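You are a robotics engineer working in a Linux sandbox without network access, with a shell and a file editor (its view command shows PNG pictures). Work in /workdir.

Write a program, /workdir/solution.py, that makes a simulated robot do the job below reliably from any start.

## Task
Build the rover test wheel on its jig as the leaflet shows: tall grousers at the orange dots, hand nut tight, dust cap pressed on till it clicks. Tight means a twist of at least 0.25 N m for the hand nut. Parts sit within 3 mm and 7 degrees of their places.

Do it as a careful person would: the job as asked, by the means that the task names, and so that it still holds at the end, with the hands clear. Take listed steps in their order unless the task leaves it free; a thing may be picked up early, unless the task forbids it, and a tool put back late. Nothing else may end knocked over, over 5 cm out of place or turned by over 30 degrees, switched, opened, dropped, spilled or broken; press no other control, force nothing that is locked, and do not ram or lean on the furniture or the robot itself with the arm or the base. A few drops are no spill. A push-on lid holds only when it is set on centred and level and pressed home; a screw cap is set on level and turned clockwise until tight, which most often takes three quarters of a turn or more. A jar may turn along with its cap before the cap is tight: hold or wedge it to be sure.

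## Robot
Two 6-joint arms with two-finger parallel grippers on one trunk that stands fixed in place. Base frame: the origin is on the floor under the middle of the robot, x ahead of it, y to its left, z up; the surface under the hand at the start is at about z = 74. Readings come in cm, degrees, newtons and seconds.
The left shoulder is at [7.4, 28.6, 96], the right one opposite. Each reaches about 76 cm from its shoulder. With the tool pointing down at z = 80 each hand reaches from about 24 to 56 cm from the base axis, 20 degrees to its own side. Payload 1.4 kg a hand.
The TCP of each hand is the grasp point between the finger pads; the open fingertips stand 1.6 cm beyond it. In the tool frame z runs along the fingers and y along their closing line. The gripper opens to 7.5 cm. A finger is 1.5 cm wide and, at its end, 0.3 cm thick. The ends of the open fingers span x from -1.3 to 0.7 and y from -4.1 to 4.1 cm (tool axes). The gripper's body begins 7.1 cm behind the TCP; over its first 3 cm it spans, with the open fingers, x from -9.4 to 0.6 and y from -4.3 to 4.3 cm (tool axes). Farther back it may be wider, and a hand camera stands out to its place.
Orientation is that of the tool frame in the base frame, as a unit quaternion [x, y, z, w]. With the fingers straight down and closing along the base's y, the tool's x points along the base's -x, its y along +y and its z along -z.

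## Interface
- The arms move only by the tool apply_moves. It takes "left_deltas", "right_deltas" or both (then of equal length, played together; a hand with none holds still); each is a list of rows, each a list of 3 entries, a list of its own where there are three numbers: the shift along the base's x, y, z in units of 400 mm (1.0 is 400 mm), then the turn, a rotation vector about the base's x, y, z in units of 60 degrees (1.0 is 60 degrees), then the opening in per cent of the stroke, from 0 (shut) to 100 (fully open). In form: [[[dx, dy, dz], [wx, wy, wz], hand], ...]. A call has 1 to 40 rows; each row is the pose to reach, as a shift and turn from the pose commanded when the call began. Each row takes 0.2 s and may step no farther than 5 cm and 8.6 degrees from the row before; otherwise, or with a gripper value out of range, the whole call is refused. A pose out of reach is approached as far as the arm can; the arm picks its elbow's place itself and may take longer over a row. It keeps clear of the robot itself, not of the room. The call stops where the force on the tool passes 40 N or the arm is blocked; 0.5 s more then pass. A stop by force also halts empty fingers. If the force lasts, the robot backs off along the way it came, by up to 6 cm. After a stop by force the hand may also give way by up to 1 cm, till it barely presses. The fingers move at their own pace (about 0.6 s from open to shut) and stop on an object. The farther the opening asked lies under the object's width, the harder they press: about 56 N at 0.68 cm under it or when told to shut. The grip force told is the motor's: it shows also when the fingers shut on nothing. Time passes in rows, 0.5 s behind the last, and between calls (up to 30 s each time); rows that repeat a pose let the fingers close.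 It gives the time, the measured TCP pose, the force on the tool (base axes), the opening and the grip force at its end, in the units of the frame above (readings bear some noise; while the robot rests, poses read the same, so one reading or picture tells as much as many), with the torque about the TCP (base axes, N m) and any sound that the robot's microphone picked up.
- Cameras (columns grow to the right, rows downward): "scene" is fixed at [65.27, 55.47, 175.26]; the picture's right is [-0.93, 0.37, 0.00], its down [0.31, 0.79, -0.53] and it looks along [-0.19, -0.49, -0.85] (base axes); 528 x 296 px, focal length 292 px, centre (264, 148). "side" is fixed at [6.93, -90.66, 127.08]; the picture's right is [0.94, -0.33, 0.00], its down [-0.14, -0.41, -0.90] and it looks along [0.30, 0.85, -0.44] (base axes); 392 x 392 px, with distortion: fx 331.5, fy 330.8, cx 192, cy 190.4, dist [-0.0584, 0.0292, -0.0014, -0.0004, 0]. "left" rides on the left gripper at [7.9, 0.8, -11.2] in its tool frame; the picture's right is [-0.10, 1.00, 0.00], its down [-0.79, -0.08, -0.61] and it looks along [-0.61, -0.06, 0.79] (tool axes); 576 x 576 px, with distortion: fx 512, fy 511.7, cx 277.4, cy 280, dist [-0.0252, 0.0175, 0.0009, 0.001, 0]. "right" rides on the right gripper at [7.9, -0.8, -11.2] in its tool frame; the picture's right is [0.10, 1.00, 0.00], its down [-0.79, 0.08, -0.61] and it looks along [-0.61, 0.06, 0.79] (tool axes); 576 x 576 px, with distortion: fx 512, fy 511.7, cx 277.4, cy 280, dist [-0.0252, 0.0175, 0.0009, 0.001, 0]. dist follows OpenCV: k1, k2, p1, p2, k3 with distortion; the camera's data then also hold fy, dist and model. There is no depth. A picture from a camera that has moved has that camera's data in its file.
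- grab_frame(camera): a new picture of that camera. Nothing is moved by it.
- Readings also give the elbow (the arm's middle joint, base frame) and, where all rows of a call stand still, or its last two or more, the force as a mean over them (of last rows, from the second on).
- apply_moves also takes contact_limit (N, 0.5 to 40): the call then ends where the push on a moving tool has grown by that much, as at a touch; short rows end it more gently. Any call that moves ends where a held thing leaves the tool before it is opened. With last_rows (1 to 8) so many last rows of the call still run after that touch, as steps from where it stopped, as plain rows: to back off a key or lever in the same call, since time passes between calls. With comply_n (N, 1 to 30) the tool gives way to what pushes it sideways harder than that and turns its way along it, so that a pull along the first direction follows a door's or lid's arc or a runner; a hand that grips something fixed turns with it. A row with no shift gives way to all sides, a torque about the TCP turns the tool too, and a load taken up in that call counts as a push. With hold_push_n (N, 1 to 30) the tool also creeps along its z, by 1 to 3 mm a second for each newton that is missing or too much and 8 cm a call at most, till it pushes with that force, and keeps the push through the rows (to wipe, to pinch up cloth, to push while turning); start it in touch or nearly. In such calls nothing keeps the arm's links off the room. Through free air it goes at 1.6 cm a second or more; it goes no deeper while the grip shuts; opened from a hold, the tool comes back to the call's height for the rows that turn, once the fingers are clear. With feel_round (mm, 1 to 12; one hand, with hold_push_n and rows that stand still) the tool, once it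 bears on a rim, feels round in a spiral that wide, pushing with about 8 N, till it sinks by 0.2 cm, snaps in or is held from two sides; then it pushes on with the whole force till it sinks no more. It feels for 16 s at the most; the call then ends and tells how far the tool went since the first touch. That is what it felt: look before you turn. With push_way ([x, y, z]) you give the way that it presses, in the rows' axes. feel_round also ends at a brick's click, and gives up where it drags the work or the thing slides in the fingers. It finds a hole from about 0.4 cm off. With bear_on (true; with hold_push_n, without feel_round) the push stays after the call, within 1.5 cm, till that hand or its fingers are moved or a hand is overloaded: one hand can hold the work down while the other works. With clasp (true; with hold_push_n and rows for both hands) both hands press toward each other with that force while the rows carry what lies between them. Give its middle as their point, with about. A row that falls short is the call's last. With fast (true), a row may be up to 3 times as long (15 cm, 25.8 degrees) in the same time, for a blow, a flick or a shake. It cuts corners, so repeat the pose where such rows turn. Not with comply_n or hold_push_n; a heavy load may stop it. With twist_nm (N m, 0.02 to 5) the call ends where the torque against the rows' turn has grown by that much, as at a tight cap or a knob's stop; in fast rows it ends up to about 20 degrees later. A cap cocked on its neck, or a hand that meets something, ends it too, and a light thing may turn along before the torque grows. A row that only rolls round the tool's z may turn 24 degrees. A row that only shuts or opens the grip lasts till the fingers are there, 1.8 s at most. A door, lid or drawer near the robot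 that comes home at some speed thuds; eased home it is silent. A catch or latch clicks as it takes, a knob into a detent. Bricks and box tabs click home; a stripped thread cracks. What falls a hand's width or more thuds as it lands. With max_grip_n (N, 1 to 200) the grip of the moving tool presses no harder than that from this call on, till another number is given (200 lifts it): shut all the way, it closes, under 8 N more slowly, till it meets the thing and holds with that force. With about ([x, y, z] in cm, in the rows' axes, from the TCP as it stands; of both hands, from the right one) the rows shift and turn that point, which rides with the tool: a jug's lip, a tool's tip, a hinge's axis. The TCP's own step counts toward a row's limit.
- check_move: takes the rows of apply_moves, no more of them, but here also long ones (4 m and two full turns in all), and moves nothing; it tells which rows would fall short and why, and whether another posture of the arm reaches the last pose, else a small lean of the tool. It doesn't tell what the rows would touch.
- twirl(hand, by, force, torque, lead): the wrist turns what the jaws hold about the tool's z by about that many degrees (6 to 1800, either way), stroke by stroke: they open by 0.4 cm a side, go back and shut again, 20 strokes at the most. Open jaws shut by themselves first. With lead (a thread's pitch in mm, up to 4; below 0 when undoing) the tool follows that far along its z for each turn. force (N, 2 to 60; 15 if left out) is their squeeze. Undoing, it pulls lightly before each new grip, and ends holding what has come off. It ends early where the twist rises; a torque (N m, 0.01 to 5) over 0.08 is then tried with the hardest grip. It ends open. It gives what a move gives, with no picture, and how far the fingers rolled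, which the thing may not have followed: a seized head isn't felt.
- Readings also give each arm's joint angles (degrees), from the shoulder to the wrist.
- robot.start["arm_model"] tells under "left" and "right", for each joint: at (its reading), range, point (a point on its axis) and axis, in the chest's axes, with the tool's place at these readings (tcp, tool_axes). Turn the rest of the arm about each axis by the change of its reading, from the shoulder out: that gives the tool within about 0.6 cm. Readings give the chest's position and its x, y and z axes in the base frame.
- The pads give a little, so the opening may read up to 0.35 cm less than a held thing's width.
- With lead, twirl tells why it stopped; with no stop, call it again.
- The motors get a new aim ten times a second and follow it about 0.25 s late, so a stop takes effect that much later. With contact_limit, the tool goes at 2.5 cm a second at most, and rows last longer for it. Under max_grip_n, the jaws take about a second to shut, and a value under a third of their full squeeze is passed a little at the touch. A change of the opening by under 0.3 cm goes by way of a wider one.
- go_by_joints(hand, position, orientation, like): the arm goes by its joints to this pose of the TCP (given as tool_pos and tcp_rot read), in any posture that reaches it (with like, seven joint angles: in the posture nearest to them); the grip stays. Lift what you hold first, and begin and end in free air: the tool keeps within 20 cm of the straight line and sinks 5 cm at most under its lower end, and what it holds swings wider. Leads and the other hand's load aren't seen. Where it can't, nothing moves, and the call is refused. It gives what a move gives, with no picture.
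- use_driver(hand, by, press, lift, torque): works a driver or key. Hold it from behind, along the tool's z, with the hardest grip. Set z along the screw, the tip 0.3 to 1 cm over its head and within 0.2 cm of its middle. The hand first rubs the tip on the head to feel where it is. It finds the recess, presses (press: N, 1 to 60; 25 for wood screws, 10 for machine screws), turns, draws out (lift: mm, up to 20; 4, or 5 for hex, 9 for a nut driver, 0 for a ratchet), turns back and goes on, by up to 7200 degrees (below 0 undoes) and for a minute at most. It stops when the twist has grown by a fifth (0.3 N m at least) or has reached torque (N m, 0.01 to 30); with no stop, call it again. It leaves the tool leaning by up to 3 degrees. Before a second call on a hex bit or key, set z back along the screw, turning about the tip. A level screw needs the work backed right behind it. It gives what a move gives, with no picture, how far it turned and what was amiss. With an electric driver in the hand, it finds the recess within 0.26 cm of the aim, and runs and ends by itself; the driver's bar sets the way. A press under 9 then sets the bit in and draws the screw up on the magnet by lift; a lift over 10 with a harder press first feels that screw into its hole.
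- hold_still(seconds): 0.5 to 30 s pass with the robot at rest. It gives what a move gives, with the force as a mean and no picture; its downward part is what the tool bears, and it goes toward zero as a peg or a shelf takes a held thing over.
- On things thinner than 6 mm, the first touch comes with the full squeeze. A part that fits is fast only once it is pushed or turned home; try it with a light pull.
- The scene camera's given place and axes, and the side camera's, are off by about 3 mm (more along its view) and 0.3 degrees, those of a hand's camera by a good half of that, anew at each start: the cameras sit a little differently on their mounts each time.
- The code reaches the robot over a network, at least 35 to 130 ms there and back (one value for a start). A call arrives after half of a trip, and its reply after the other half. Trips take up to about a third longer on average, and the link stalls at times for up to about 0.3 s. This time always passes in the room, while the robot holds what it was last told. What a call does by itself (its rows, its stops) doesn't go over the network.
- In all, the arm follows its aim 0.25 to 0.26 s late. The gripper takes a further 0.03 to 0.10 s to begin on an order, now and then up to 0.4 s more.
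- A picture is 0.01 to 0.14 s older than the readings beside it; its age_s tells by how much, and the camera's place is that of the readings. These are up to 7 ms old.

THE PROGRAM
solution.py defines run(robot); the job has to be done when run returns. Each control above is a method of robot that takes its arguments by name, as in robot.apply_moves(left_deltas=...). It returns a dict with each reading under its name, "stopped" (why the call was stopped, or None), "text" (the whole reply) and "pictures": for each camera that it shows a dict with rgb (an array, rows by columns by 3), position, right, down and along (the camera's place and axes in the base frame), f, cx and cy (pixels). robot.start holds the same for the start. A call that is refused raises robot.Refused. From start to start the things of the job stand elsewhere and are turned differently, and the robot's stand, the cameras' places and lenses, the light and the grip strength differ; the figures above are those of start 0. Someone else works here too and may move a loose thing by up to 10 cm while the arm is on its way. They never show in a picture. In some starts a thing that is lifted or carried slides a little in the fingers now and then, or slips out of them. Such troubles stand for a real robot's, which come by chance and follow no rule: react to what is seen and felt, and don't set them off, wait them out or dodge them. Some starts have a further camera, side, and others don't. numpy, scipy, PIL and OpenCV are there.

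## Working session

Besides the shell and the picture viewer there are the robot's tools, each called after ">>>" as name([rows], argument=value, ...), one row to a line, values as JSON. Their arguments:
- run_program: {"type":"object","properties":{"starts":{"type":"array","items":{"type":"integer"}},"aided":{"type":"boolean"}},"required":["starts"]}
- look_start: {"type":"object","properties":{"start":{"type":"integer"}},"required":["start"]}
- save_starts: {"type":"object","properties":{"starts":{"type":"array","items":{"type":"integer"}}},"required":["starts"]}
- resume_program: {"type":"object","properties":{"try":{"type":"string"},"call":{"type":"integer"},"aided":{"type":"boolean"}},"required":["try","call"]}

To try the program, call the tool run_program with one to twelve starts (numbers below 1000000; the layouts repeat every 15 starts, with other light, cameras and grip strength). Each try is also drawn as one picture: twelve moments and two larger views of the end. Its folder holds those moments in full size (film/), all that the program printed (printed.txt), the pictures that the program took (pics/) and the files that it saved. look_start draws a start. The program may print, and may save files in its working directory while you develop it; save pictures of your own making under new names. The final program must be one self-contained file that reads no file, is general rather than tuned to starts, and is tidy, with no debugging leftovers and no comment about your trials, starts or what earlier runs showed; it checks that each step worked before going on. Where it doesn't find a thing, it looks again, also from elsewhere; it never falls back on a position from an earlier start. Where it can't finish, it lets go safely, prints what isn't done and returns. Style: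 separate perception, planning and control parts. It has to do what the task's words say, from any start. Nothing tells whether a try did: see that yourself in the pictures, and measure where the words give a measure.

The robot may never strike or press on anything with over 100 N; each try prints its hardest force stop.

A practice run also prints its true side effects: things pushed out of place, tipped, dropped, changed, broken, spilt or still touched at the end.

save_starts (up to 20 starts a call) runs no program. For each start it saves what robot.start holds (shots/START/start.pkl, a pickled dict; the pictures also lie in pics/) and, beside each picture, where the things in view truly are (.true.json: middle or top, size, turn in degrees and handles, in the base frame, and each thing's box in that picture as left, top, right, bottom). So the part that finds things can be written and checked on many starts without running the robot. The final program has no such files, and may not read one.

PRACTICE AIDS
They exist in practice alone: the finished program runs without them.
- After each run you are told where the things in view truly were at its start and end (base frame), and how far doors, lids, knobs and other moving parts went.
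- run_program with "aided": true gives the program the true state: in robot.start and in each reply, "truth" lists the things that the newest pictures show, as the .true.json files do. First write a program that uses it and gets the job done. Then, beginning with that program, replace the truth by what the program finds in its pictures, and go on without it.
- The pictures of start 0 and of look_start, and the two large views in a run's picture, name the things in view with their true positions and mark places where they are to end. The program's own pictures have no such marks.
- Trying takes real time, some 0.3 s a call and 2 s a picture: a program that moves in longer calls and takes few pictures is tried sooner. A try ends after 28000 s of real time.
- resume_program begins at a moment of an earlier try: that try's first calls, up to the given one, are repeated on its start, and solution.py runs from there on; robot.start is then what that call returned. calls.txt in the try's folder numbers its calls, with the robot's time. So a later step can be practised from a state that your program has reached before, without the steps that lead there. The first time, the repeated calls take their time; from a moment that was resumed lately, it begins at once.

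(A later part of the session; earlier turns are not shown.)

```bash
cd /workdir; cat src/e_bench.py
```

```text
# ======================================================================================
# Perception: where the hands truly are
# ======================================================================================

class Calibration:
    """A Kalman filter over the errors of both arms' readings and over the jig's place.

    An arm's error is made of joint offsets, the joints' sag under weight, the way the hand is
    mounted, and a drift that holds only near the posture in which it was seen.
    """

    OFFSET, SAG, MOUNT, DRIFT = (np.arange(6) + 6 * k for k in range(4))
    FIRST = {"left": 0, "right": 24}
    JIG = np.arange(48, 51)
    DRIFT_SIGMA, DRIFT_RANGE = np.array([0.16, 0.1, 0.12, 0.2, 0.2, 0.2]), 25.0

    def __init__(self, readings, jig_pose):
        self.chains = {side: Kinematics(side, readings) for side in SIDES}
        self.seen_at = {side: np.zeros(6) for side in SIDES}
        arm = np.r_[np.full(6, 1.6), 0.01, 0.1, 0.1, 0.4, 0.4, 0.4, [0.15] * 3, [0.5] * 3, self.DRIFT_SIGMA]
        self.covariance = np.diag(np.r_[arm, arm, 1.0, 1.0, 8.0] ** 2)
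        self.state = np.zeros(51)
        for first in self.FIRST.values():
            self.state[first + self.SAG] = 0, 0.05, 0.05, 0.5, 0.5, 0.5
        self.state[self.JIG] = *jig_pose[:2, 3], yaw_of(jig_pose)

    @property
    def jig_pose(self):
        x, y, yaw = self.state[self.JIG]
        return shift(x, y, MAT_Z) @ turn(Z, yaw)

    def memory(self, side, joints):
        return np.exp(-norm(joints - self.seen_at[side], axis=-1, keepdims=True) / self.DRIFT_RANGE)

    def joint_errors(self, side, joints, load):
        state = self.state[self.FIRST[side]:]
        return (state[self.OFFSET] + state[self.SAG] * self.chains[side].gravity(joints, load)
                + state[self.DRIFT] * self.memory(side, joints))

    def mount(self, side):
        return nudge(self.state[self.FIRST[side] + self.MOUNT])

    def tool(self, side, joints, load):
        """The true tool pose at these joint readings."""
        return self.chains[side].forward(joints + self.joint_errors(side, joints, load)) @ self.mount(side)

    def joints(self, side, tool, load):
        """The joint readings at which the tool is truly at this pose."""
        true = self.chains[side].inverse(tool @ inv(self.mount(side)))
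        return true - self.joint_errors(side, true - self.joint_errors(side, true, load), load)

    def move_on(self, side, joints):
        """Lets the drift fade on the way to a new posture."""
        drift, keep = self.FIRST[side] + self.DRIFT, 0.95 * self.memory(side, joints)[0]
        self.state[drift] *= keep
        self.covariance[drift] *= keep
        self.covariance[:, drift] *= keep
        self.covariance[drift, drift] += (1 - keep ** 2) * self.DRIFT_SIGMA ** 2
        self.seen_at[side] = joints

    def sensitivity(self, view, pose, on_jig):
        """How a part at this pose seems to move in the view with each entry of the state."""
        chain = self.chains[view.side]
        jacobian = chain.jacobian(view.joints)
        tool = np.hstack([jacobian, jacobian * chain.gravity(view.joints, view.load), np.eye(6), jacobian])
        rows = np.zeros((6, len(self.state)))
        rows[:, self.FIRST[view.side] + np.arange(24)] = -adjoint(inv(pose) @ view.tool) @ tool
        if on_jig:
            rows[:, self.JIG] = adjoint(inv(pose) @ shift(*self.jig_pose[:3, 3]))[:, [0, 1, 5]]
        return rows

    def spread(self, view, pose, on_jig=False):
        rows = self.sensitivity(view, pose, on_jig)
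        return rows @ self.covariance @ rows.T

    def place(self, view):
        """Gives a hand camera's view its true pose."""
        view.set_tool(self.tool(view.side, view.joints, view.load))

    def learn(self, view, fit, expected, slack, on_jig):
        """Takes in the fit of a part that lies at the expected pose, give or take the slack."""
        relative, seat = inv(view.pose) @ fit.pose, inv(self.jig_pose) @ expected
        rows = self.sensitivity(view, expected, on_jig)
        noise = inv(fit.information + np.eye(6) * 1e-4) + np.diag([0.02] * 3 + [0.04] * 3) ** 2 + slack
        gain = self.covariance @ rows.T @ inv(rows @ self.covariance @ rows.T + noise)
        before = self.state.copy()
        for _ in range(3):
            expected = self.jig_pose @ seat if on_jig else expected
            surprise = offset(inv(expected) @ view.pose @ relative) + rows @ (self.state - before)
            self.state = before + gain @ surprise
            self.place(view)
        self.covariance -= gain @ rows @ self.covariance
        fit.pose = view.pose @ relative


class HandView(View):
    """A picture from a hand's camera, with the fingers in it."""

    def __init__(self, picture, side, joints, camera, opening, load):
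        super().__init__(picture)
        self.side, self.joints, self.camera, self.opening, self.load = side, joints, camera, opening, load
        self.last_row = int(0.74 * self.size[1])
        self.set_tool(self.pose @ inv(camera))

    def set_tool(self, tool):
        self.tool, self.pose = tool, tool @ self.camera
        self.hand = [Thing(shape, tool @ shift(y=sign * self.opening / 2)) for sign, shape in FINGERS.items()]


def camera_on_hand(view):
    """The camera's true pose in the tool frame, from the open fingertips in its picture; or None."""
    view.hand = []
    fit = Fit(view, FINGERTIPS, view.tool, spread_of([0.2] * 3 + [0.1] * 3), radii=(12, 8, 5, 3, 2, 2))
    view.set_tool(view.tool)
    return inv(fit.pose) @ view.pose if fit.support > 0.65 else None


# ======================================================================================
# Perception: the bench
# ======================================================================================

def fixture(name, solid, seat=None):
    return Thing(Shape(name, [solid]), np.eye(4), seat)


class Bench:
    """All that is known to stand before the robot. The mat and its fittings go with the jig."""

    MAT_X, MAT_Y = (-21.8, 12.2), (-46.0, 46.0)

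    def __init__(self, jig_pose):
        self.jig = Thing(JIG, jig_pose, seat=np.eye(4))
        self.mounted, self.loose = [], []
        x, y = jig_pose[:2, 3]
        self.chart = Chart((x - 32, x + 17), (y - 58, y + 58))
        self.floors = [fixture("mat", box(self.MAT_X, self.MAT_Y, (-6, 0)), shift()),
                       fixture("table", box((10, 130), (-90, 90), (60, TABLE_Z)))]
        holder = box((-1.3, 1.3), (-1.25, 1.25), (0, 2.0))
        self.fittings = [fixture("holder", holder, shift(-15.3, sign * (10 + 5.5 * k)))
                         for sign in (1, -1) for k in range(5)]
        self.post = fixture("washer's post", prism([(1.2, 0), (1.2, WASHER_POST)]), shift(8.0, -18.7))
        backdrop = Convex([(x, y, z) for x, z in ((13.2, -5), (13.2, 8), (30, 27), (70, 27), (70, -5)) for y in (-80, 80)])
        self.furniture = [fixture("leaflet and tray", backdrop, shift()),
                          fixture("robot's platform", box((-10, 16.2), (-43.3, 43.3), (79.8, 86.2))),
                          fixture("robot's mast", box((-9, -1), (-4, 4), (86, 180)))]
        self.set_jig(jig_pose)

    def set_jig(self, pose):
        for thing in self.wheel + self.floors + self.fittings + self.furniture + [self.post]:
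            if thing.seat is not None:
                thing.pose = pose @ thing.seat

    @property
    def wheel(self):
        return [self.jig, *self.mounted]

    @property
    def things(self):
        return self.wheel + self.loose

    def obstacles(self):
        return self.things + self.fittings + self.furniture

    def find(self, shape, among=None):
        return [thing for thing in (self.loose if among is None else among) if thing.shape is shape]

    def forget(self, thing):
        self.loose = [other for other in self.loose if other is not thing]

    def seat_pose(self, seat):
        """Where a seat is; a grouser's goes with the drum, which has some play."""
        if seat.shape not in GROUSERS:
            return self.jig.pose @ seat.pose
        drum = self.find(DRUM, self.mounted)[0]
        mouth = drum.pose @ inv(drum.seat) @ shift(z=GROUSER_HALF) @ seat.pose
        return shift(*mouth[:3, 3]) @ turn(Z, yaw_of(mouth)) @ shift(z=-GROUSER_HALF)

    def off_mat(self, points):
        """How far points lie beyond the mat's edge; below zero for those over the mat."""
        local = (np.asarray(points)[..., :2] - self.jig.pose[:2, 3]) @ self.jig.pose[:2, :2]
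        low, high = np.transpose([self.MAT_X, self.MAT_Y])
        return np.maximum(low - local, local - high).max(-1)

    def floors_near(self, point):
        beyond = self.off_mat(point)
        return [z for z, possible in ((MAT_Z, beyond < 3), (TABLE_Z, beyond > -3)) if possible]

    def can_rest(self, thing, floor):
        if floor == MAT_Z:
            return self.off_mat(thing.middle) < 0.7
        return -0.7 < self.off_mat(transform(thing.pose, thing.shape.corners)).min() < 12

    def zone(self, view):
        """The pixels in which loose parts are looked for."""
        mask = np.zeros(view.image.shape[:2], np.uint8)
        points = self.chart.points
        near = (self.off_mat(points) < 8) & (points[..., X] < self.jig.pose[X, 3] + self.MAT_X[1])
        for z in (TABLE_Z, MAT_Z + 3):
            pixels = self.chart.pixels(view, z)[near]
            mask[tuple(pixels[view.contains(pixels)].astype(int).T[::-1])] = 1
        return cv2.dilate(mask, np.ones((15, 15), np.uint8)) > 0


class Eyes:
    """Keeps the calibration and the bench up to date from pictures."""

    COLOURED = {"orange": (TALL,), "blue": (SHORT,), "yellow": (SPACER, CAP), "red": (NUT,)}
    # How far a part on the jig may lie from its seat: across, up, tilt and yaw.
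    PLAY = {JIG: (0.01, 0.01, 0.01, 0.01), DRUM: (0.05, 0.08, 0.4, 2.0), COVER: (0.05, 0.08, 0.4, 2.0)}

    def __init__(self, calibration, bench):
        self.calibration, self.bench = calibration, bench

    def reseat(self):
        self.bench.set_jig(self.calibration.jig_pose)

    def radii(self, view, shape, pose, spread):
        """Search radii, in pixels, that fall from what the spread allows to the finest."""
        sigma = math.sqrt(np.trace(spread[:3, :3]) + np.trace(spread[3:, 3:]) * (shape.radius * RAD) ** 2)
        first = np.clip(1.5 * sigma * view.focal[0] / distance(pose, view.pose), 5, 20)
        return (*np.geomspace(first, 2, 3 + int(first / 5)), 2)

    def fit(self, view, shape, guess, slack, others=(), on_jig=False):
        spread = slack + self.calibration.spread(view, guess, on_jig)
        return Fit(view, shape, guess, spread, others, self.radii(view, shape, guess, spread))

    def sight_jig(self, view):
        """Finds the bare jig, however far off the readings are, and learns from it."""
        jig, slack = self.bench.jig, spread_of([0.01] * 6)
        x, y = jig.pose[:2, 3]
        spread = self.calibration.spread(view, jig.pose, True)
        guesses = [jig.pose]
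        if np.trace(spread[:3, :3]) > 0.5 ** 2:
            places = guess_flat(view, JIG, Chart((x - 16, x + 16), (y - 16, y + 16)), MAT_Z, count=1)
            yaws = np.arange(0, 72, 12) if spread[5, 5] > 5 ** 2 else [yaw_of(jig.pose)]
            guesses += [pose @ turn(Z, wrap(yaw, 72)) for _, pose in places for yaw in yaws]
        fits = [Fit(view, JIG, guess, spread, radii=(14, 10, 7, 5, 3, 2, 2)) for guess in guesses]
        best = max(fits, key=lambda fit: fit.count)
        if best.support < 0.55 or best.seen < 0.35:
            return False
        if spread[5, 5] > 5 ** 2:
            best.pose = JIG.turned_like(best.pose, jig.pose)
            self.calibration.state[Calibration.JIG[2]] = yaw_of(best.pose)
        self.calibration.learn(view, best, self.calibration.jig_pose, slack, True)
        self.reseat()
        return True

    def sight_wheel(self, view, held=()):
        """Fits the topmost large part on the jig and learns from it. Gives the part, or None."""
        self.reseat()
        thing = [thing for thing in self.bench.wheel if thing.shape in self.PLAY][-1]
        slack = level_spread(thing.shape, thing.pose, *self.PLAY[thing.shape])
        others = [other for other in self.bench.things if other is not thing] + list(held)
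        fit = self.fit(view, thing.shape, thing.pose, slack, others, True)
        if fit.support < 0.4 or fit.count < 50:
            return None
        self.calibration.learn(view, fit, thing.pose, slack, True)
        self.reseat()
        thing.pose = fit.pose
        return thing

    def spot_flat(self, view, shape, chart=None):
        """The best fit of a loose drum, cover or washer in the view, or None."""
        floor = MAT_Z + WASHER_POST * (shape is WASHER)
        others = [thing for thing in self.bench.things if thing.shape is not shape or thing.seat is not None]
        fits = [self.fit(view, shape, pose, level_spread(shape, pose, 0.4, 0.05, 0.1, 4.0), others)
                for _, pose in guess_flat(view, shape, chart or self.bench.chart, floor, others)
                if self.bench.off_mat(pose[:3, 3]) < 2]
        fits = [fit for fit in fits if fit.seen > 0.3 and fit.support > (0.7 if shape is WASHER else 0.45)]
        return max(fits, key=lambda fit: fit.support * math.sqrt(fit.seen), default=None)

    def learn_level(self, view, fit):
        """Learns from a large part that lies flat on the mat."""
        expected = shift(*fit.pose[:2, 3], MAT_Z) @ turn(Z, yaw_of(fit.pose))
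        self.calibration.learn(view, fit, expected, level_spread(fit.shape, expected, 5, 0.03, 0.05, 20), False)

    def field(self, view, colour, held=()):
        others = [thing for thing in self.bench.loose if thing.shape.colour not in (colour, None)]
        return colour_field(view, colour, self.bench.wheel + self.bench.find(DRUM) + list(held), others)

    def explain(self, view, shapes, field, blob, others):
        """The part that explains a coloured blob best, with a quality from 0 to 1; or None."""
        rows, columns = np.nonzero(blob)
        point = view.point_at(np.array([columns.mean(), rows.mean()]), MAT_Z + 1.5)
        options = []
        for floor in self.bench.floors_near(point):
            for guess in guess_coloured(view, shapes, field, blob, floor):
                slack = level_spread(guess.shape, guess.pose, 0.3, 0.05, 0.3, 10.0)
                spread = slack + self.calibration.spread(view, guess.pose)
                fit = Fit(view, guess.shape, guess.pose, spread, others, (6, 4, 2.5, 2))
                thing = Thing(guess.shape, fit.pose)
                hits, misses = agreement(view, field, thing)
                if fit.support > 0.6 and hits > 0.5 and misses < 0.3 * hits and self.bench.can_rest(thing, floor):
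                    options.append((fit.count * fit.support / (1 + fit.error), fit.support * fit.seen, thing))
        return max(options, key=lambda option: option[0])[1:] if options else None

    def spot_coloured(self, view, colour, field, held=()):
        """The loose parts of a colour that the view shows, each with the quality of its fit."""
        field, found = field.copy(), []
        count, labels = cv2.connectedComponents(np.uint8(field > 0))
        for label in np.unique(labels[self.bench.zone(view) & (labels > 0)]):
            blob, others = labels == label, list(held)
            while 120 < blob.sum() < 40000:
                best = self.explain(view, self.COLOURED[colour], field, blob, others)
                if best is None:
                    break
                found.append(best)
                others.append(best[1])
                covered = view.covered(others[-1:], 2)
                field[covered] = 0
                rest = cv2.morphologyEx(np.uint8(blob & ~covered), cv2.MORPH_OPEN, np.ones((5, 5), np.uint8)) > 0
                blob = rest if rest.sum() < 0.9 * blob.sum() else rest & False
        return found

    def take_stock(self, views, wanted):
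        """Finds the wanted loose parts, given as a count for each shape, in views of the whole bench."""
        bench = self.bench
        bench.loose = []
        for shape in (DRUM, COVER, WASHER):
            fits = [(self.spot_flat(view, shape), view) for view in views if wanted[shape]]
            fits = [(fit, view) for fit, view in fits if fit]
            if fits:
                fit, view = max(fits, key=lambda pair: pair[0].support * math.sqrt(pair[0].seen))
                bench.loose.append(Thing(shape, fit.pose))
        for colour, shapes in self.COLOURED.items():
            if not any(wanted[shape] for shape in shapes):
                continue
            fields = [self.field(view, colour) for view in views]
            options = []
            for view, field in zip(views, fields):
                for quality, thing in self.spot_coloured(view, colour, field):
                    votes = np.sum([agreement(v, f, thing) for v, f in zip(views, fields)], axis=0)
                    options.append((quality + (votes[0] - 2 * votes[1]) / (votes.sum() + 0.5), thing))
            for score, thing in sorted(options, key=lambda option: -option[0]):
                alone = all(norm(thing.middle - other.middle) > 2.2 for other in bench.loose if other.shape.colour)
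                if score > 0.6 and alone and len(bench.find(thing.shape)) < wanted[thing.shape]:
                    bench.loose.append(thing)

    def refresh(self, view, colour):
        """Brings the loose parts of a colour up to date with a view. Gives those that it shows."""
        bench, shown = self.bench, []
        field = self.field(view, colour)
        found = [thing for quality, thing in self.spot_coloured(view, colour, field) if quality > 0.5]
        for thing in [thing for thing in bench.loose if thing.shape.colour == colour]:
            twins = [new for new in found if new.shape is thing.shape and norm(new.middle - thing.middle) < 2]
            hits, misses = agreement(view, field, thing)
            if twins:
                thing.pose = thing.shape.turned_like(twins[0].pose, thing.pose)
                found.remove(twins[0])
                shown.append(thing)
            elif misses > 0.25 and misses > 4 * hits:
                bench.forget(thing)
        bench.loose += found
        return shown + found

    def sight_kind(self, view, shape, near=None):
        """Brings the loose parts of a shape up to date. Gives those that the view shows."""
        if shape.colour:
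            return self.refresh(view, shape.colour)
        chart = None if near is None else Chart(near[X] + np.array([-24, 24]), near[Y] + np.array([-24, 24]))
        fit = self.spot_flat(view, shape, chart)
        if fit is None:
            return []
        if shape is not WASHER:
            self.learn_level(view, fit)
        if not self.bench.find(shape):
            self.bench.loose.append(Thing(shape, fit.pose))
        thing = self.bench.find(shape)[0]
        thing.pose = shape.turned_like(fit.pose, thing.pose)
        return [thing]

    def sight_held(self, view, held):
        """Measures where a part, given in the tool frame, sits in the fingers. Tells whether it could."""
        pinch = shift(*PAD)
        slack = spread_of((0.25, 0.1, 0.25, 1.0, 3.0, 2.0), inv(held.pose) @ pinch)

        def attempt(slide):
            guess = view.tool @ pinch @ slide @ inv(pinch) @ held.pose
            return Fit(view, held.shape, guess, slack, self.bench.wheel, (12, 8, 5, 3, 2, 2))

        best = attempt(np.eye(4))
        if best.support < 0.8:
            down = -view.tool[2, :3]
            slides = [shift(*(down * drop)) @ turn(Y, swing) for drop in (0, 0.6) for swing in (-20, -10, 0, 10, 20)]
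            best = max([best, *map(attempt, slides)], key=lambda fit: fit.count * fit.support)
        if best.support < 0.45 or best.count < 20:
            return None
        held.pose = inv(view.tool) @ best.pose
        return best

    def sight_seated(self, view, shape, pose, highest):
        """Fits a part that should lie at the pose or up to so much above it; gives the fit or None."""
        slack = level_spread(shape, pose, 0.08, 0.4, 1.0, 2.0)
        fits = [self.fit(view, shape, shift(z=lift) @ pose, slack, self.bench.things, True)
                for lift in np.arange(0, highest + 0.3, 0.5)]
        best = max(fits, key=lambda fit: fit.count * fit.support ** 2)
        return best if best.support > 0.5 and best.count > 15 else None
```

```bash
cd /workdir; cat src/f_planning.py
```

```text
# ======================================================================================
# Planning: grips
# ======================================================================================

TILTS = np.arange(-60, 46, 7.5)
GROUSER_GRIP_DEPTH = 1.8


class Grip:
    """A pinch of a part: the tool's pose in the part's frame, and the part's width there."""

    def __init__(self, point, heading, tilt, width, cost=0.0, frame=np.eye(4), press=0.0):
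        """The pads meet over the point, with the fingertips down at its height.

        The hand leans by the tilt: below zero it points along the heading with its camera low.
        """
        tool = turn(Z, heading) @ turn(Y, tilt) @ DOWN
        pad, *tips = transform(tool, [PAD, (FINGER_FRONT, 0, 1.6), (FINGER[0][1], 0, 1.6)])
        lowest = min(tip[Z] for tip in tips)
        self.pose = inv(frame) @ shift(*np.subtract(point, (pad[X], pad[Y], lowest))) @ tool
        self.width, self.opening, self.press = width, max(width, HEAD_WIDTH) + 1.5, press
        self.cost = cost + abs(tilt + 20) / 80


def grips_for(shape, stance):
    """The ways to pinch a part that rests in this stance, but for those that its symmetries give."""
    length, height = shape.high[X], shape.high[Z]
    if shape is DRUM:
        return [Grip((4.7, 0, height - 1.7), heading, tilt, 1.4, cost)
                for heading, cost in ((180, 0.0), (0, 1.0)) for tilt in TILTS]
    if shape is COVER:
        return [Grip((0, 0, 0.5), heading, tilt, 4.76) for heading in range(0, 72, 18) for tilt in TILTS]
    if shape not in GROUSERS:
        return [Grip((0, 0, -0.45 if shape is WASHER else 0.2), 0, tilt, 2 * length) for tilt in TILTS]
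    if stance == 0:
        z = height - GROUSER_GRIP_DEPTH
        ways = [((0.2, 0, z), 0, HEAD_WIDTH, 0.4), ((0.2, 0, z), 180, HEAD_WIDTH, 0.2),
                ((length / 2, 0, z), 90, length, 0.0), ((length / 2, 0, z), -90, length, 0.0)]
        return [Grip(point, heading, tilt, width, cost) for point, heading, width, cost in ways for tilt in TILTS]
    grips = []
    for sign, tilt in itertools.product((1, -1), np.arange(-55, 41, 5.0)):
        along = sign * np.clip(tilt / 20, -1, 1) * 1.3
        if stance == 1:
            grips.append(Grip((along, 0, length - 1.55), 90 - 90 * sign, tilt, BLADE_WIDTH, frame=turn(Y, -90)))
        else:
            grips.append(Grip((length / 2, along, -0.15), 90 * sign, tilt, length, frame=turn(X, 90), press=0.3))
    return grips


class Place:
    """A pose where a part is taken up or let go, and how far it has to move straight up from there."""

    def __init__(self, pose, rise, thing=None, seat=None, drop=0.0):
        self.pose, self.rise, self.thing, self.seat, self.drop = pose, rise, thing, seat, drop
        self.cost = (drop - seat.drops[0]) / 2 if seat else 0.0


class Transfer:
    """One pick and place. `taken` and `put` are the tool's poses in the frames of the two places."""

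    def __init__(self, cost, arm, grip, source, taken, target, put):
        self.cost, self.arm, self.grip = cost, arm, grip
        self.source, self.taken, self.target, self.put = source, taken, target, put


# ======================================================================================
# Planning: room for the arms
# ======================================================================================

def least_distances(centres, radii, things, cap):
    """For each row of spheres, the least distance to any of the things, up to the cap."""
    flat, spans = centres.reshape(-1, 3), np.broadcast_to(radii, centres.shape[:2]).ravel()
    gaps = np.full(len(flat), float(cap))
    low = np.flatnonzero(flat[:, Z] - spans < MAT_Z + STUD_TOP + 2 + cap)
    for thing in things:
        corners = transform(thing.pose, thing.shape.corners)
        near = low if corners[:, Z].max() < MAT_Z + STUD_TOP + 2 else np.arange(len(flat))
        for axis in (Y, X, Z):
            values, reach = flat[near, axis], spans[near] + cap
            near = near[(values > corners[:, axis].min() - reach) & (values < corners[:, axis].max() + reach)]
        if len(near):
            found = thing.shape.distance(transform(inv(thing.pose), flat[near])) - spans[near]
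            gaps[near] = np.minimum(gaps[near], found)
    return gaps.reshape(centres.shape[:2]).min(1)


def ball_gaps(centres, radii, other_centres, other_radii):
    gaps = norm(centres[..., :, None, :] - other_centres[..., None, :, :], axis=-1)
    return (gaps - radii[:, None] - other_radii).min((-1, -2))


class Planner:
    """Finds poses, routes and transfers that the arms can reach with room to spare."""

    LEAST_ROOM, LEAST_SLACK, STAGING_COST = 0.3, 3.0, 2.5
    CLUTTER_TOP = MAT_Z + 5.5
    LINK_RADII = np.concatenate([spheres[:, 3] for spheres in LINK_BALLS.values()])
    # Fingertips may come down to the floor; the rest of the hand keeps well off it.
    FLOOR_GRACE = np.where(HAND_SLIDES == 0, -0.3, np.where(HAND_BALLS[:, Z] > 0.5, 0.7, 0.1))

    def __init__(self, bench, arms):
        self.bench, self.arms = bench, arms
        self.random = np.random.default_rng(0)
        self.shunned = []

    def spheres(self, arm, joints, opening):
        """The centres of the spheres of the hand and of the links."""
        frames = arm.chain.frames(joints)
        local = HAND_BALLS[:, :3] + (np.reshape(opening, (-1, 1)) * HAND_SLIDES)[..., None] * (0, 1, 0)
        links = [transform(frames[k], spheres[:, :3]) for k, spheres in LINK_BALLS.items()]
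        return transform(arm.tool_at(joints), local), np.concatenate(links, 1)

    def room(self, arm, joints, opening, ignore=(), held=None, other_arm=False, cap=1.5):
        """The least distance between the arm and all else, for each row of joints."""
        hand, links = self.spheres(arm, joints, opening)
        things = [thing for thing in self.bench.obstacles() if thing not in ignore]
        radii, body, own = HAND_BALLS[:, 3], HAND_SLIDES == 0, len(LINK_BALLS[1]) + len(LINK_BALLS[2]) - 1
        head = body & (HAND_BALLS[:, Z] > -13)
        gaps = [least_distances(hand, radii + 0.3 * body, things, cap),
                least_distances(hand, radii - self.FLOOR_GRACE, self.bench.floors, cap),
                least_distances(links[:, 2:], self.LINK_RADII[2:] + 0.5, things + self.bench.floors, cap),
                2 * ball_gaps(hand[:, head], radii[head], links[:, :own], self.LINK_RADII[:own] + 1.0)]
        if held:
            points = transform(arm.tool_at(joints) @ held.pose, np.unique(held.shape.corners.round(), axis=0))
            gaps.append(least_distances(points, 0.3, things + self.bench.floors, cap))
        if other_arm:
            other = self.other(arm)
            theirs = np.concatenate(self.spheres(other, other.joints[None], other.opening), 1)[0]
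            big = np.r_[radii, self.LINK_RADII]
            mine = np.concatenate([hand, links], 1)
            gaps.append(ball_gaps(mine[:, big > 0.6], big[big > 0.6], theirs[big > 0.6], big[big > 0.6] + 2.0))
        return np.min(gaps, axis=0)

    def other(self, arm):
        return next(other for other in self.arms if other is not arm)

    def pose_costs(self, arm, tools, opening, rises=(0.0,), ignore=(), held=None):
        """What it costs to have the tool at each pose and straight above it; inf where it cannot be."""
        shape = tools.shape[:-2]
        tools, opening = tools.reshape(-1, 4, 4), np.broadcast_to(opening, shape).ravel()
        rises = np.broadcast_to(rises, shape + np.shape(rises)[-1:]).reshape(len(tools), -1)
        live = np.flatnonzero(tools[:, 2, 2] < -0.3)
        for side, pose in self.shunned:
            if side == arm.side:
                live = live[norm((tools[live] - pose)[:, :3] * (8, 8, 8, 1), axis=(1, 2)) > 3.5]
        raised = np.repeat(tools[live, None], rises.shape[1], 1)
        raised[..., 2, 3] += rises[live]
        joints = arm.joints_for(raised)
        slack = arm.chain.slack(joints).min(1)
        live, joints, slack = (values[slack > self.LEAST_SLACK] for values in (live, joints, slack))
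        room = np.full(len(live), np.inf)
        for level in range(rises.shape[1]):
            rows = np.flatnonzero(room > self.LEAST_ROOM)
            for some in np.array_split(rows, 1 + len(rows) // 1000) if len(rows) else ():
                found = self.room(arm, joints[some, level], opening[live[some]], ignore, held)
                room[some] = np.minimum(room[some], found)
        comfort = np.maximum(12 - slack, 0) / 10 + np.abs(joints[:, 0, 4:]) @ (1 / 150, 1 / 250)
        costs = np.full(len(tools), np.inf)
        costs[live] = np.where(room > self.LEAST_ROOM, comfort + np.maximum(1.0 - room, 0), np.inf)
        return costs.reshape(shape)

    def raised(self, arm, joints, height):
        """Joints that lift the tool by about this much, letting it tilt a little."""
        weights = np.array([1, 1, 1, 0.1, 0.1, 0.1])
        jacobian = arm.chain.jacobian(joints) * weights[:, None]
        up = np.r_[arm.chain.forward(joints)[2, :3], 0, 0, 0]
        step = np.linalg.solve(jacobian.T @ jacobian + 0.004 * np.eye(6), jacobian.T @ up)
        return joints + step * height

    def route(self, arm, goal, opening, ignore=()):
        """A smooth way to the goal joints, high over the parts, and the room along it."""
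        start, shares = arm.joints, np.linspace(0, 1, 41)[:, None]
        low, high = np.minimum(arm.chain.LOW + 2, start), np.maximum(arm.chain.HIGH - 2, start)
        low[2] = min(arm.chain.STRETCHED + 12, start[2])
        lifts = sorted(itertools.product((0, 5, 11, 18, 28), repeat=2), key=lambda pair: sum(pair) + max(pair))
        detours = [(self.raised(arm, start, a), self.raised(arm, goal, b)) for a, b in lifts]
        detours += [(self.raised(arm, start, 15) + self.random.normal(0, 18, 6),
                     self.raised(arm, goal, 15) + self.random.normal(0, 18, 6)) for _ in range(60)]
        best = None
        for count, (first, second) in enumerate(detours):
            path = np.clip((1 - shares) ** 3 * start + 3 * shares * (1 - shares) * ((1 - shares) * first + shares * second)
                           + shares ** 3 * goal, low, high)
            room = self.room(arm, path, opening, ignore, arm.held, other_arm=True, cap=4.0)
            tools = arm.tool_at(path)
            points = np.vstack([[PAD], transform(arm.held.pose, arm.held.shape.corners)]) if arm.held else [PAD]
            height = transform(tools, points)[..., Z].min(1) - self.CLUTTER_TOP
            ways = [np.maximum(norm(tools[:, :3, 3] - tools[k, :3, 3], axis=1) - 1, 0) for k in (0, -1)]
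            lack = [np.minimum(2.0, np.minimum(gap[0] + 0.25 * ways[0], gap[-1] + 0.25 * ways[1])) - gap
                    for gap in (room, height)]
            lack = max(lack[0].max(), 0.5 * lack[1].max())
            if best is None or lack < best[0] - 0.05:
                best = lack, path, room
            if best[0] < 0.2 or (count >= len(lifts) and best[0] < 0.8):
                break
        _, path, room = best
        if room.min() < min(room[0], room[-1], 0.5) - 0.25:
            raise Trouble(f"the {arm.side} arm has no free way")
        return path, room

    def viewpoints(self, arm, point, away, tilt=-10.0, heading=None):
        """Tool poses from which the camera sees the point from about this far away, best first."""
        bearing = math.degrees(math.atan2(*(point - arm.chain.base[:3, 3])[1::-1]))
        heading = bearing if heading is None else heading
        tools, costs = [], []
        for swing, lean, scale in itertools.product(range(-80, 81, 20), np.arange(-45, 31, 7.5), (0.7, 0.85, 1, 1.2)):
            tool = turn(Z, bearing + swing) @ turn(Y, lean) @ DOWN
            seen = transform(tool @ arm.camera, [unit(np.array([0, -0.3, 1])) * away * scale])[0]
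            tools.append(shift(*(point - seen)) @ tool)
            costs.append(abs(lean - tilt) / 20 + abs(wrap(bearing + swing - heading)) / 50 + 4 * abs(scale - 1))
        tools = np.array(tools)
        joints = arm.joints_for(tools)
        good = np.flatnonzero((arm.chain.slack(joints) > 6) & (tools[:, 2, 3] > self.CLUTTER_TOP + 3))
        if len(good):
            good = good[self.room(arm, joints[good], STROKE, held=arm.held, cap=4.0) > 3.0]
        return tools[good[np.argsort(np.array(costs)[good])]]

    def spread_out(self, arm, tools, count):
        """So many of the poses, as unlike in their joints as can be, in a short order."""
        joints, chosen = arm.joints_for(tools), [0]
        while len(chosen) < min(count, len(tools)):
            chosen.append(int(norm(joints[:, None] - joints[chosen], axis=2).min(1).argmax()))
        order = min(itertools.permutations(chosen[1:]),
                    key=lambda rest: np.abs(np.diff(joints[[0, *rest]], axis=0)).max(1).sum())
        return tools[[0, *order]]

    def look_before(self, arm, tool, thing):
        """A pose from which the open hand sees the thing well and gets to the grasp quickly."""
        options = [(abs(back - 6) / 4 + abs(up - 1.5) / 3 + abs(lean) / 15,
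                    shift(z=up) @ tool @ turn(Y, lean) @ shift(z=-back))
                   for back in (4.5, 6, 8, 11) for up in (0, 1.5, 3, 5) for lean in (0, -10, 10, -20, 20)]
        tools = np.array([pose for _, pose in options])
        costs = np.array([cost for cost, _ in options])
        corners = transform(thing.pose, thing.shape.corners if thing.shape.radius < 5 else [thing.shape.middle])
        seen = transform(inv(tools @ arm.camera), corners)
        good = (seen[..., Y] / seen[..., Z] > -0.5).all(1) & (arm.chain.slack(arm.joints_for(tools)) > 4)
        if good.any():
            good[good] = self.room(arm, arm.joints_for(tools[good]), STROKE) > 1.2
        if good.any():
            return tools[good][costs[good].argmin()]
        views = self.viewpoints(arm, thing.middle, 24, heading=yaw_of(tool) + 180)
        if not len(views):
            raise Trouble(f"the {arm.side} hand cannot see the {thing.shape.name}")
        return views[0]

    # ----- transfers

    def free_spots(self, clear, ignore=()):
        """A few places on the mat that are this far from everything."""
        bench = self.bench
        points = bench.chart.points[::4, ::4].reshape(-1, 2)
        points = points[bench.off_mat(points) < -3.5]
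        things = [thing for thing in bench.things + bench.fittings + [bench.post] if thing not in ignore]
        posts = np.stack([np.c_[points, np.full(len(points), MAT_Z + z)] for z in (0.2, 1.5, 4.0)], 1)
        room = least_distances(posts, 0.0, things, clear + 4)
        spots = []
        for wish in ((30, 0), (37, 17), (37, -17), (40, 32), (40, -32)):
            score = np.where(room > clear, room - 0.25 * norm(points - wish, axis=1), -np.inf)
            if np.isfinite(score.max()) and all(norm(points[score.argmax()] - spot) > 4 for spot in spots):
                spots.append(points[score.argmax()])
        return spots

    def stages(self, shape, stance, ignore=()):
        """Places on the mat where a part can be set down to be taken up anew."""
        rest = shape.stances[stance]
        rest = shift(*-transform(rest, [shape.middle])[0, :2]) @ rest
        return [Place(shift(x, y, MAT_Z) @ turn(Z, yaw) @ rest, 3.0)
                for x, y in self.free_spots(shape.radius + 1.5, ignore)
                for yaw in np.arange(0, max(shape.period, 1), 20)]

    def place_costs(self, arm, shape, grips, places, ignore=()):
        """For each grip and place: the cost of the best of the part's symmetries, and the tool there."""
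        local = shape.symmetries @ np.array([grip.pose for grip in grips])[:, None]
        tools = np.array([place.pose for place in places])[:, None] @ local[:, None]
        rises = np.array([place.rise for place in places])[:, None, None] * (0, 0.4, 1)
        openings = np.array([grip.opening for grip in grips])[:, None, None]
        costs = self.pose_costs(arm, tools, openings, rises, ignore)
        return (costs.min(2) + [place.cost for place in places],
                local[np.arange(len(grips))[:, None], costs.argmin(2)])

    def transfers(self, shape, stance, sources, targets, ignore=()):
        """The cheapest transfer from each source to each target; None where there is none."""
        table = [[None] * len(targets) for _ in sources]
        for arm in self.arms if sources and targets else ():
            grips = grips_for(shape, stance)
            if sources[0].thing:
                found = [self.place_costs(arm, shape, grips, [source], [source.thing]) for source in sources]
                take, taken = (np.concatenate(part, 1) for part in zip(*found))
                usable = np.flatnonzero(np.isfinite(take).any(1))
                if not len(usable):
                    continue
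                grips, take, taken = [grips[k] for k in usable], take[usable], taken[usable]
                give, put = self.place_costs(arm, shape, grips, targets, ignore)
            else:
                give, put = self.place_costs(arm, shape, grips, targets, ignore)
                usable = np.flatnonzero(np.isfinite(give).any(1))
                if not len(usable):
                    continue
                grips, give, put = [grips[k] for k in usable], give[usable], put[usable]
                take, taken = self.place_costs(arm, shape, grips, sources, ignore)
            own = np.array([grip.cost for grip in grips])
            # A hand that leans back over the wheel hides the seat from its own camera.
            lean = (np.array([place.pose for place in targets]) @ put)[..., Z, X]
            blind = np.maximum(4 * lean - 0.5, 0) * [place.seat is not None for place in targets]
            totals = (take + own[:, None])[:, :, None] + (give + blind)[:, None, :]
            for s, t in zip(*np.nonzero(np.isfinite(totals.min(0)))):
                g = totals[:, s, t].argmin()
                if table[s][t] is None or totals[g, s, t] < table[s][t].cost:
                    table[s][t] = Transfer(totals[g, s, t], arm, grips[g], sources[s], taken[g, s],
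                                           targets[t], put[g, t])
        return table

    def by_stages(self, source, targets):
        """The first transfer of the cheapest way over one or two stages, and that way's cost."""
        shape, ignore = source.thing.shape, [source.thing]
        stance = shape.stance_of(source.pose)
        upright = self.stages(shape, 0, ignore)
        onward = costs_of(self.transfers(shape, 0, upright, targets, ignore), targets).min(1, initial=np.inf)
        upright, onward = [place for place, cost in zip(upright, onward) if cost < np.inf], onward[onward < np.inf]
        first = self.transfers(shape, stance, [source], upright, ignore)[0]
        totals = costs_of([first], upright)[0] + onward + self.STAGING_COST
        if totals.min(initial=np.inf) == np.inf and upright:
            between = self.stages(shape, stance, ignore)
            second = costs_of(self.transfers(shape, stance, between, upright, ignore), upright)
            first = self.transfers(shape, stance, [source], between, ignore)[0]
            totals = costs_of([first], between)[0] + (second + onward).min(1) + 2 * self.STAGING_COST
        return (first[totals.argmin()], totals.min()) if totals.min(initial=np.inf) < np.inf else (None, np.inf)

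    def next_transfer(self, seats):
        """The next pick and place that brings a loose part toward one of these seats."""
        shape, jig = seats[0].shape, self.bench.jig.pose
        targets = [Place(shift(z=drop) @ jig @ seat.pose, seat.clear - drop, seat=seat, drop=drop)
                   for seat in seats for drop in seat.drops]
        sources = [Place(thing.pose, 4.0, thing=thing) for thing in self.bench.find(shape)]
        upright = [source for source in sources if shape.stance_of(source.pose) == 0]
        table = self.transfers(shape, 0, upright, targets)
        costs = costs_of(table, targets)
        pairs = zip(*linear_sum_assignment(np.minimum(costs, 2 * self.STAGING_COST + 1)))
        direct = min((table[s][t] for s, t in pairs if table[s][t]), key=lambda move: move.cost, default=None)
        if direct and direct.cost < self.STAGING_COST + 1.5:
            return direct
        options = [(direct, direct.cost)] if direct else []
        for source in sorted(sources, key=lambda source: source not in upright):
            options.append(self.by_stages(source, targets))
            if options[-1][0]:
                return min(options, key=lambda option: option[1])[0]
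        if not direct:
            raise Trouble(f"no grip brings a {shape.name} to its place")
        return direct


def costs_of(table, targets):
    return np.reshape([move.cost if move else np.inf for row in table for move in row], (len(table), len(targets)))
```

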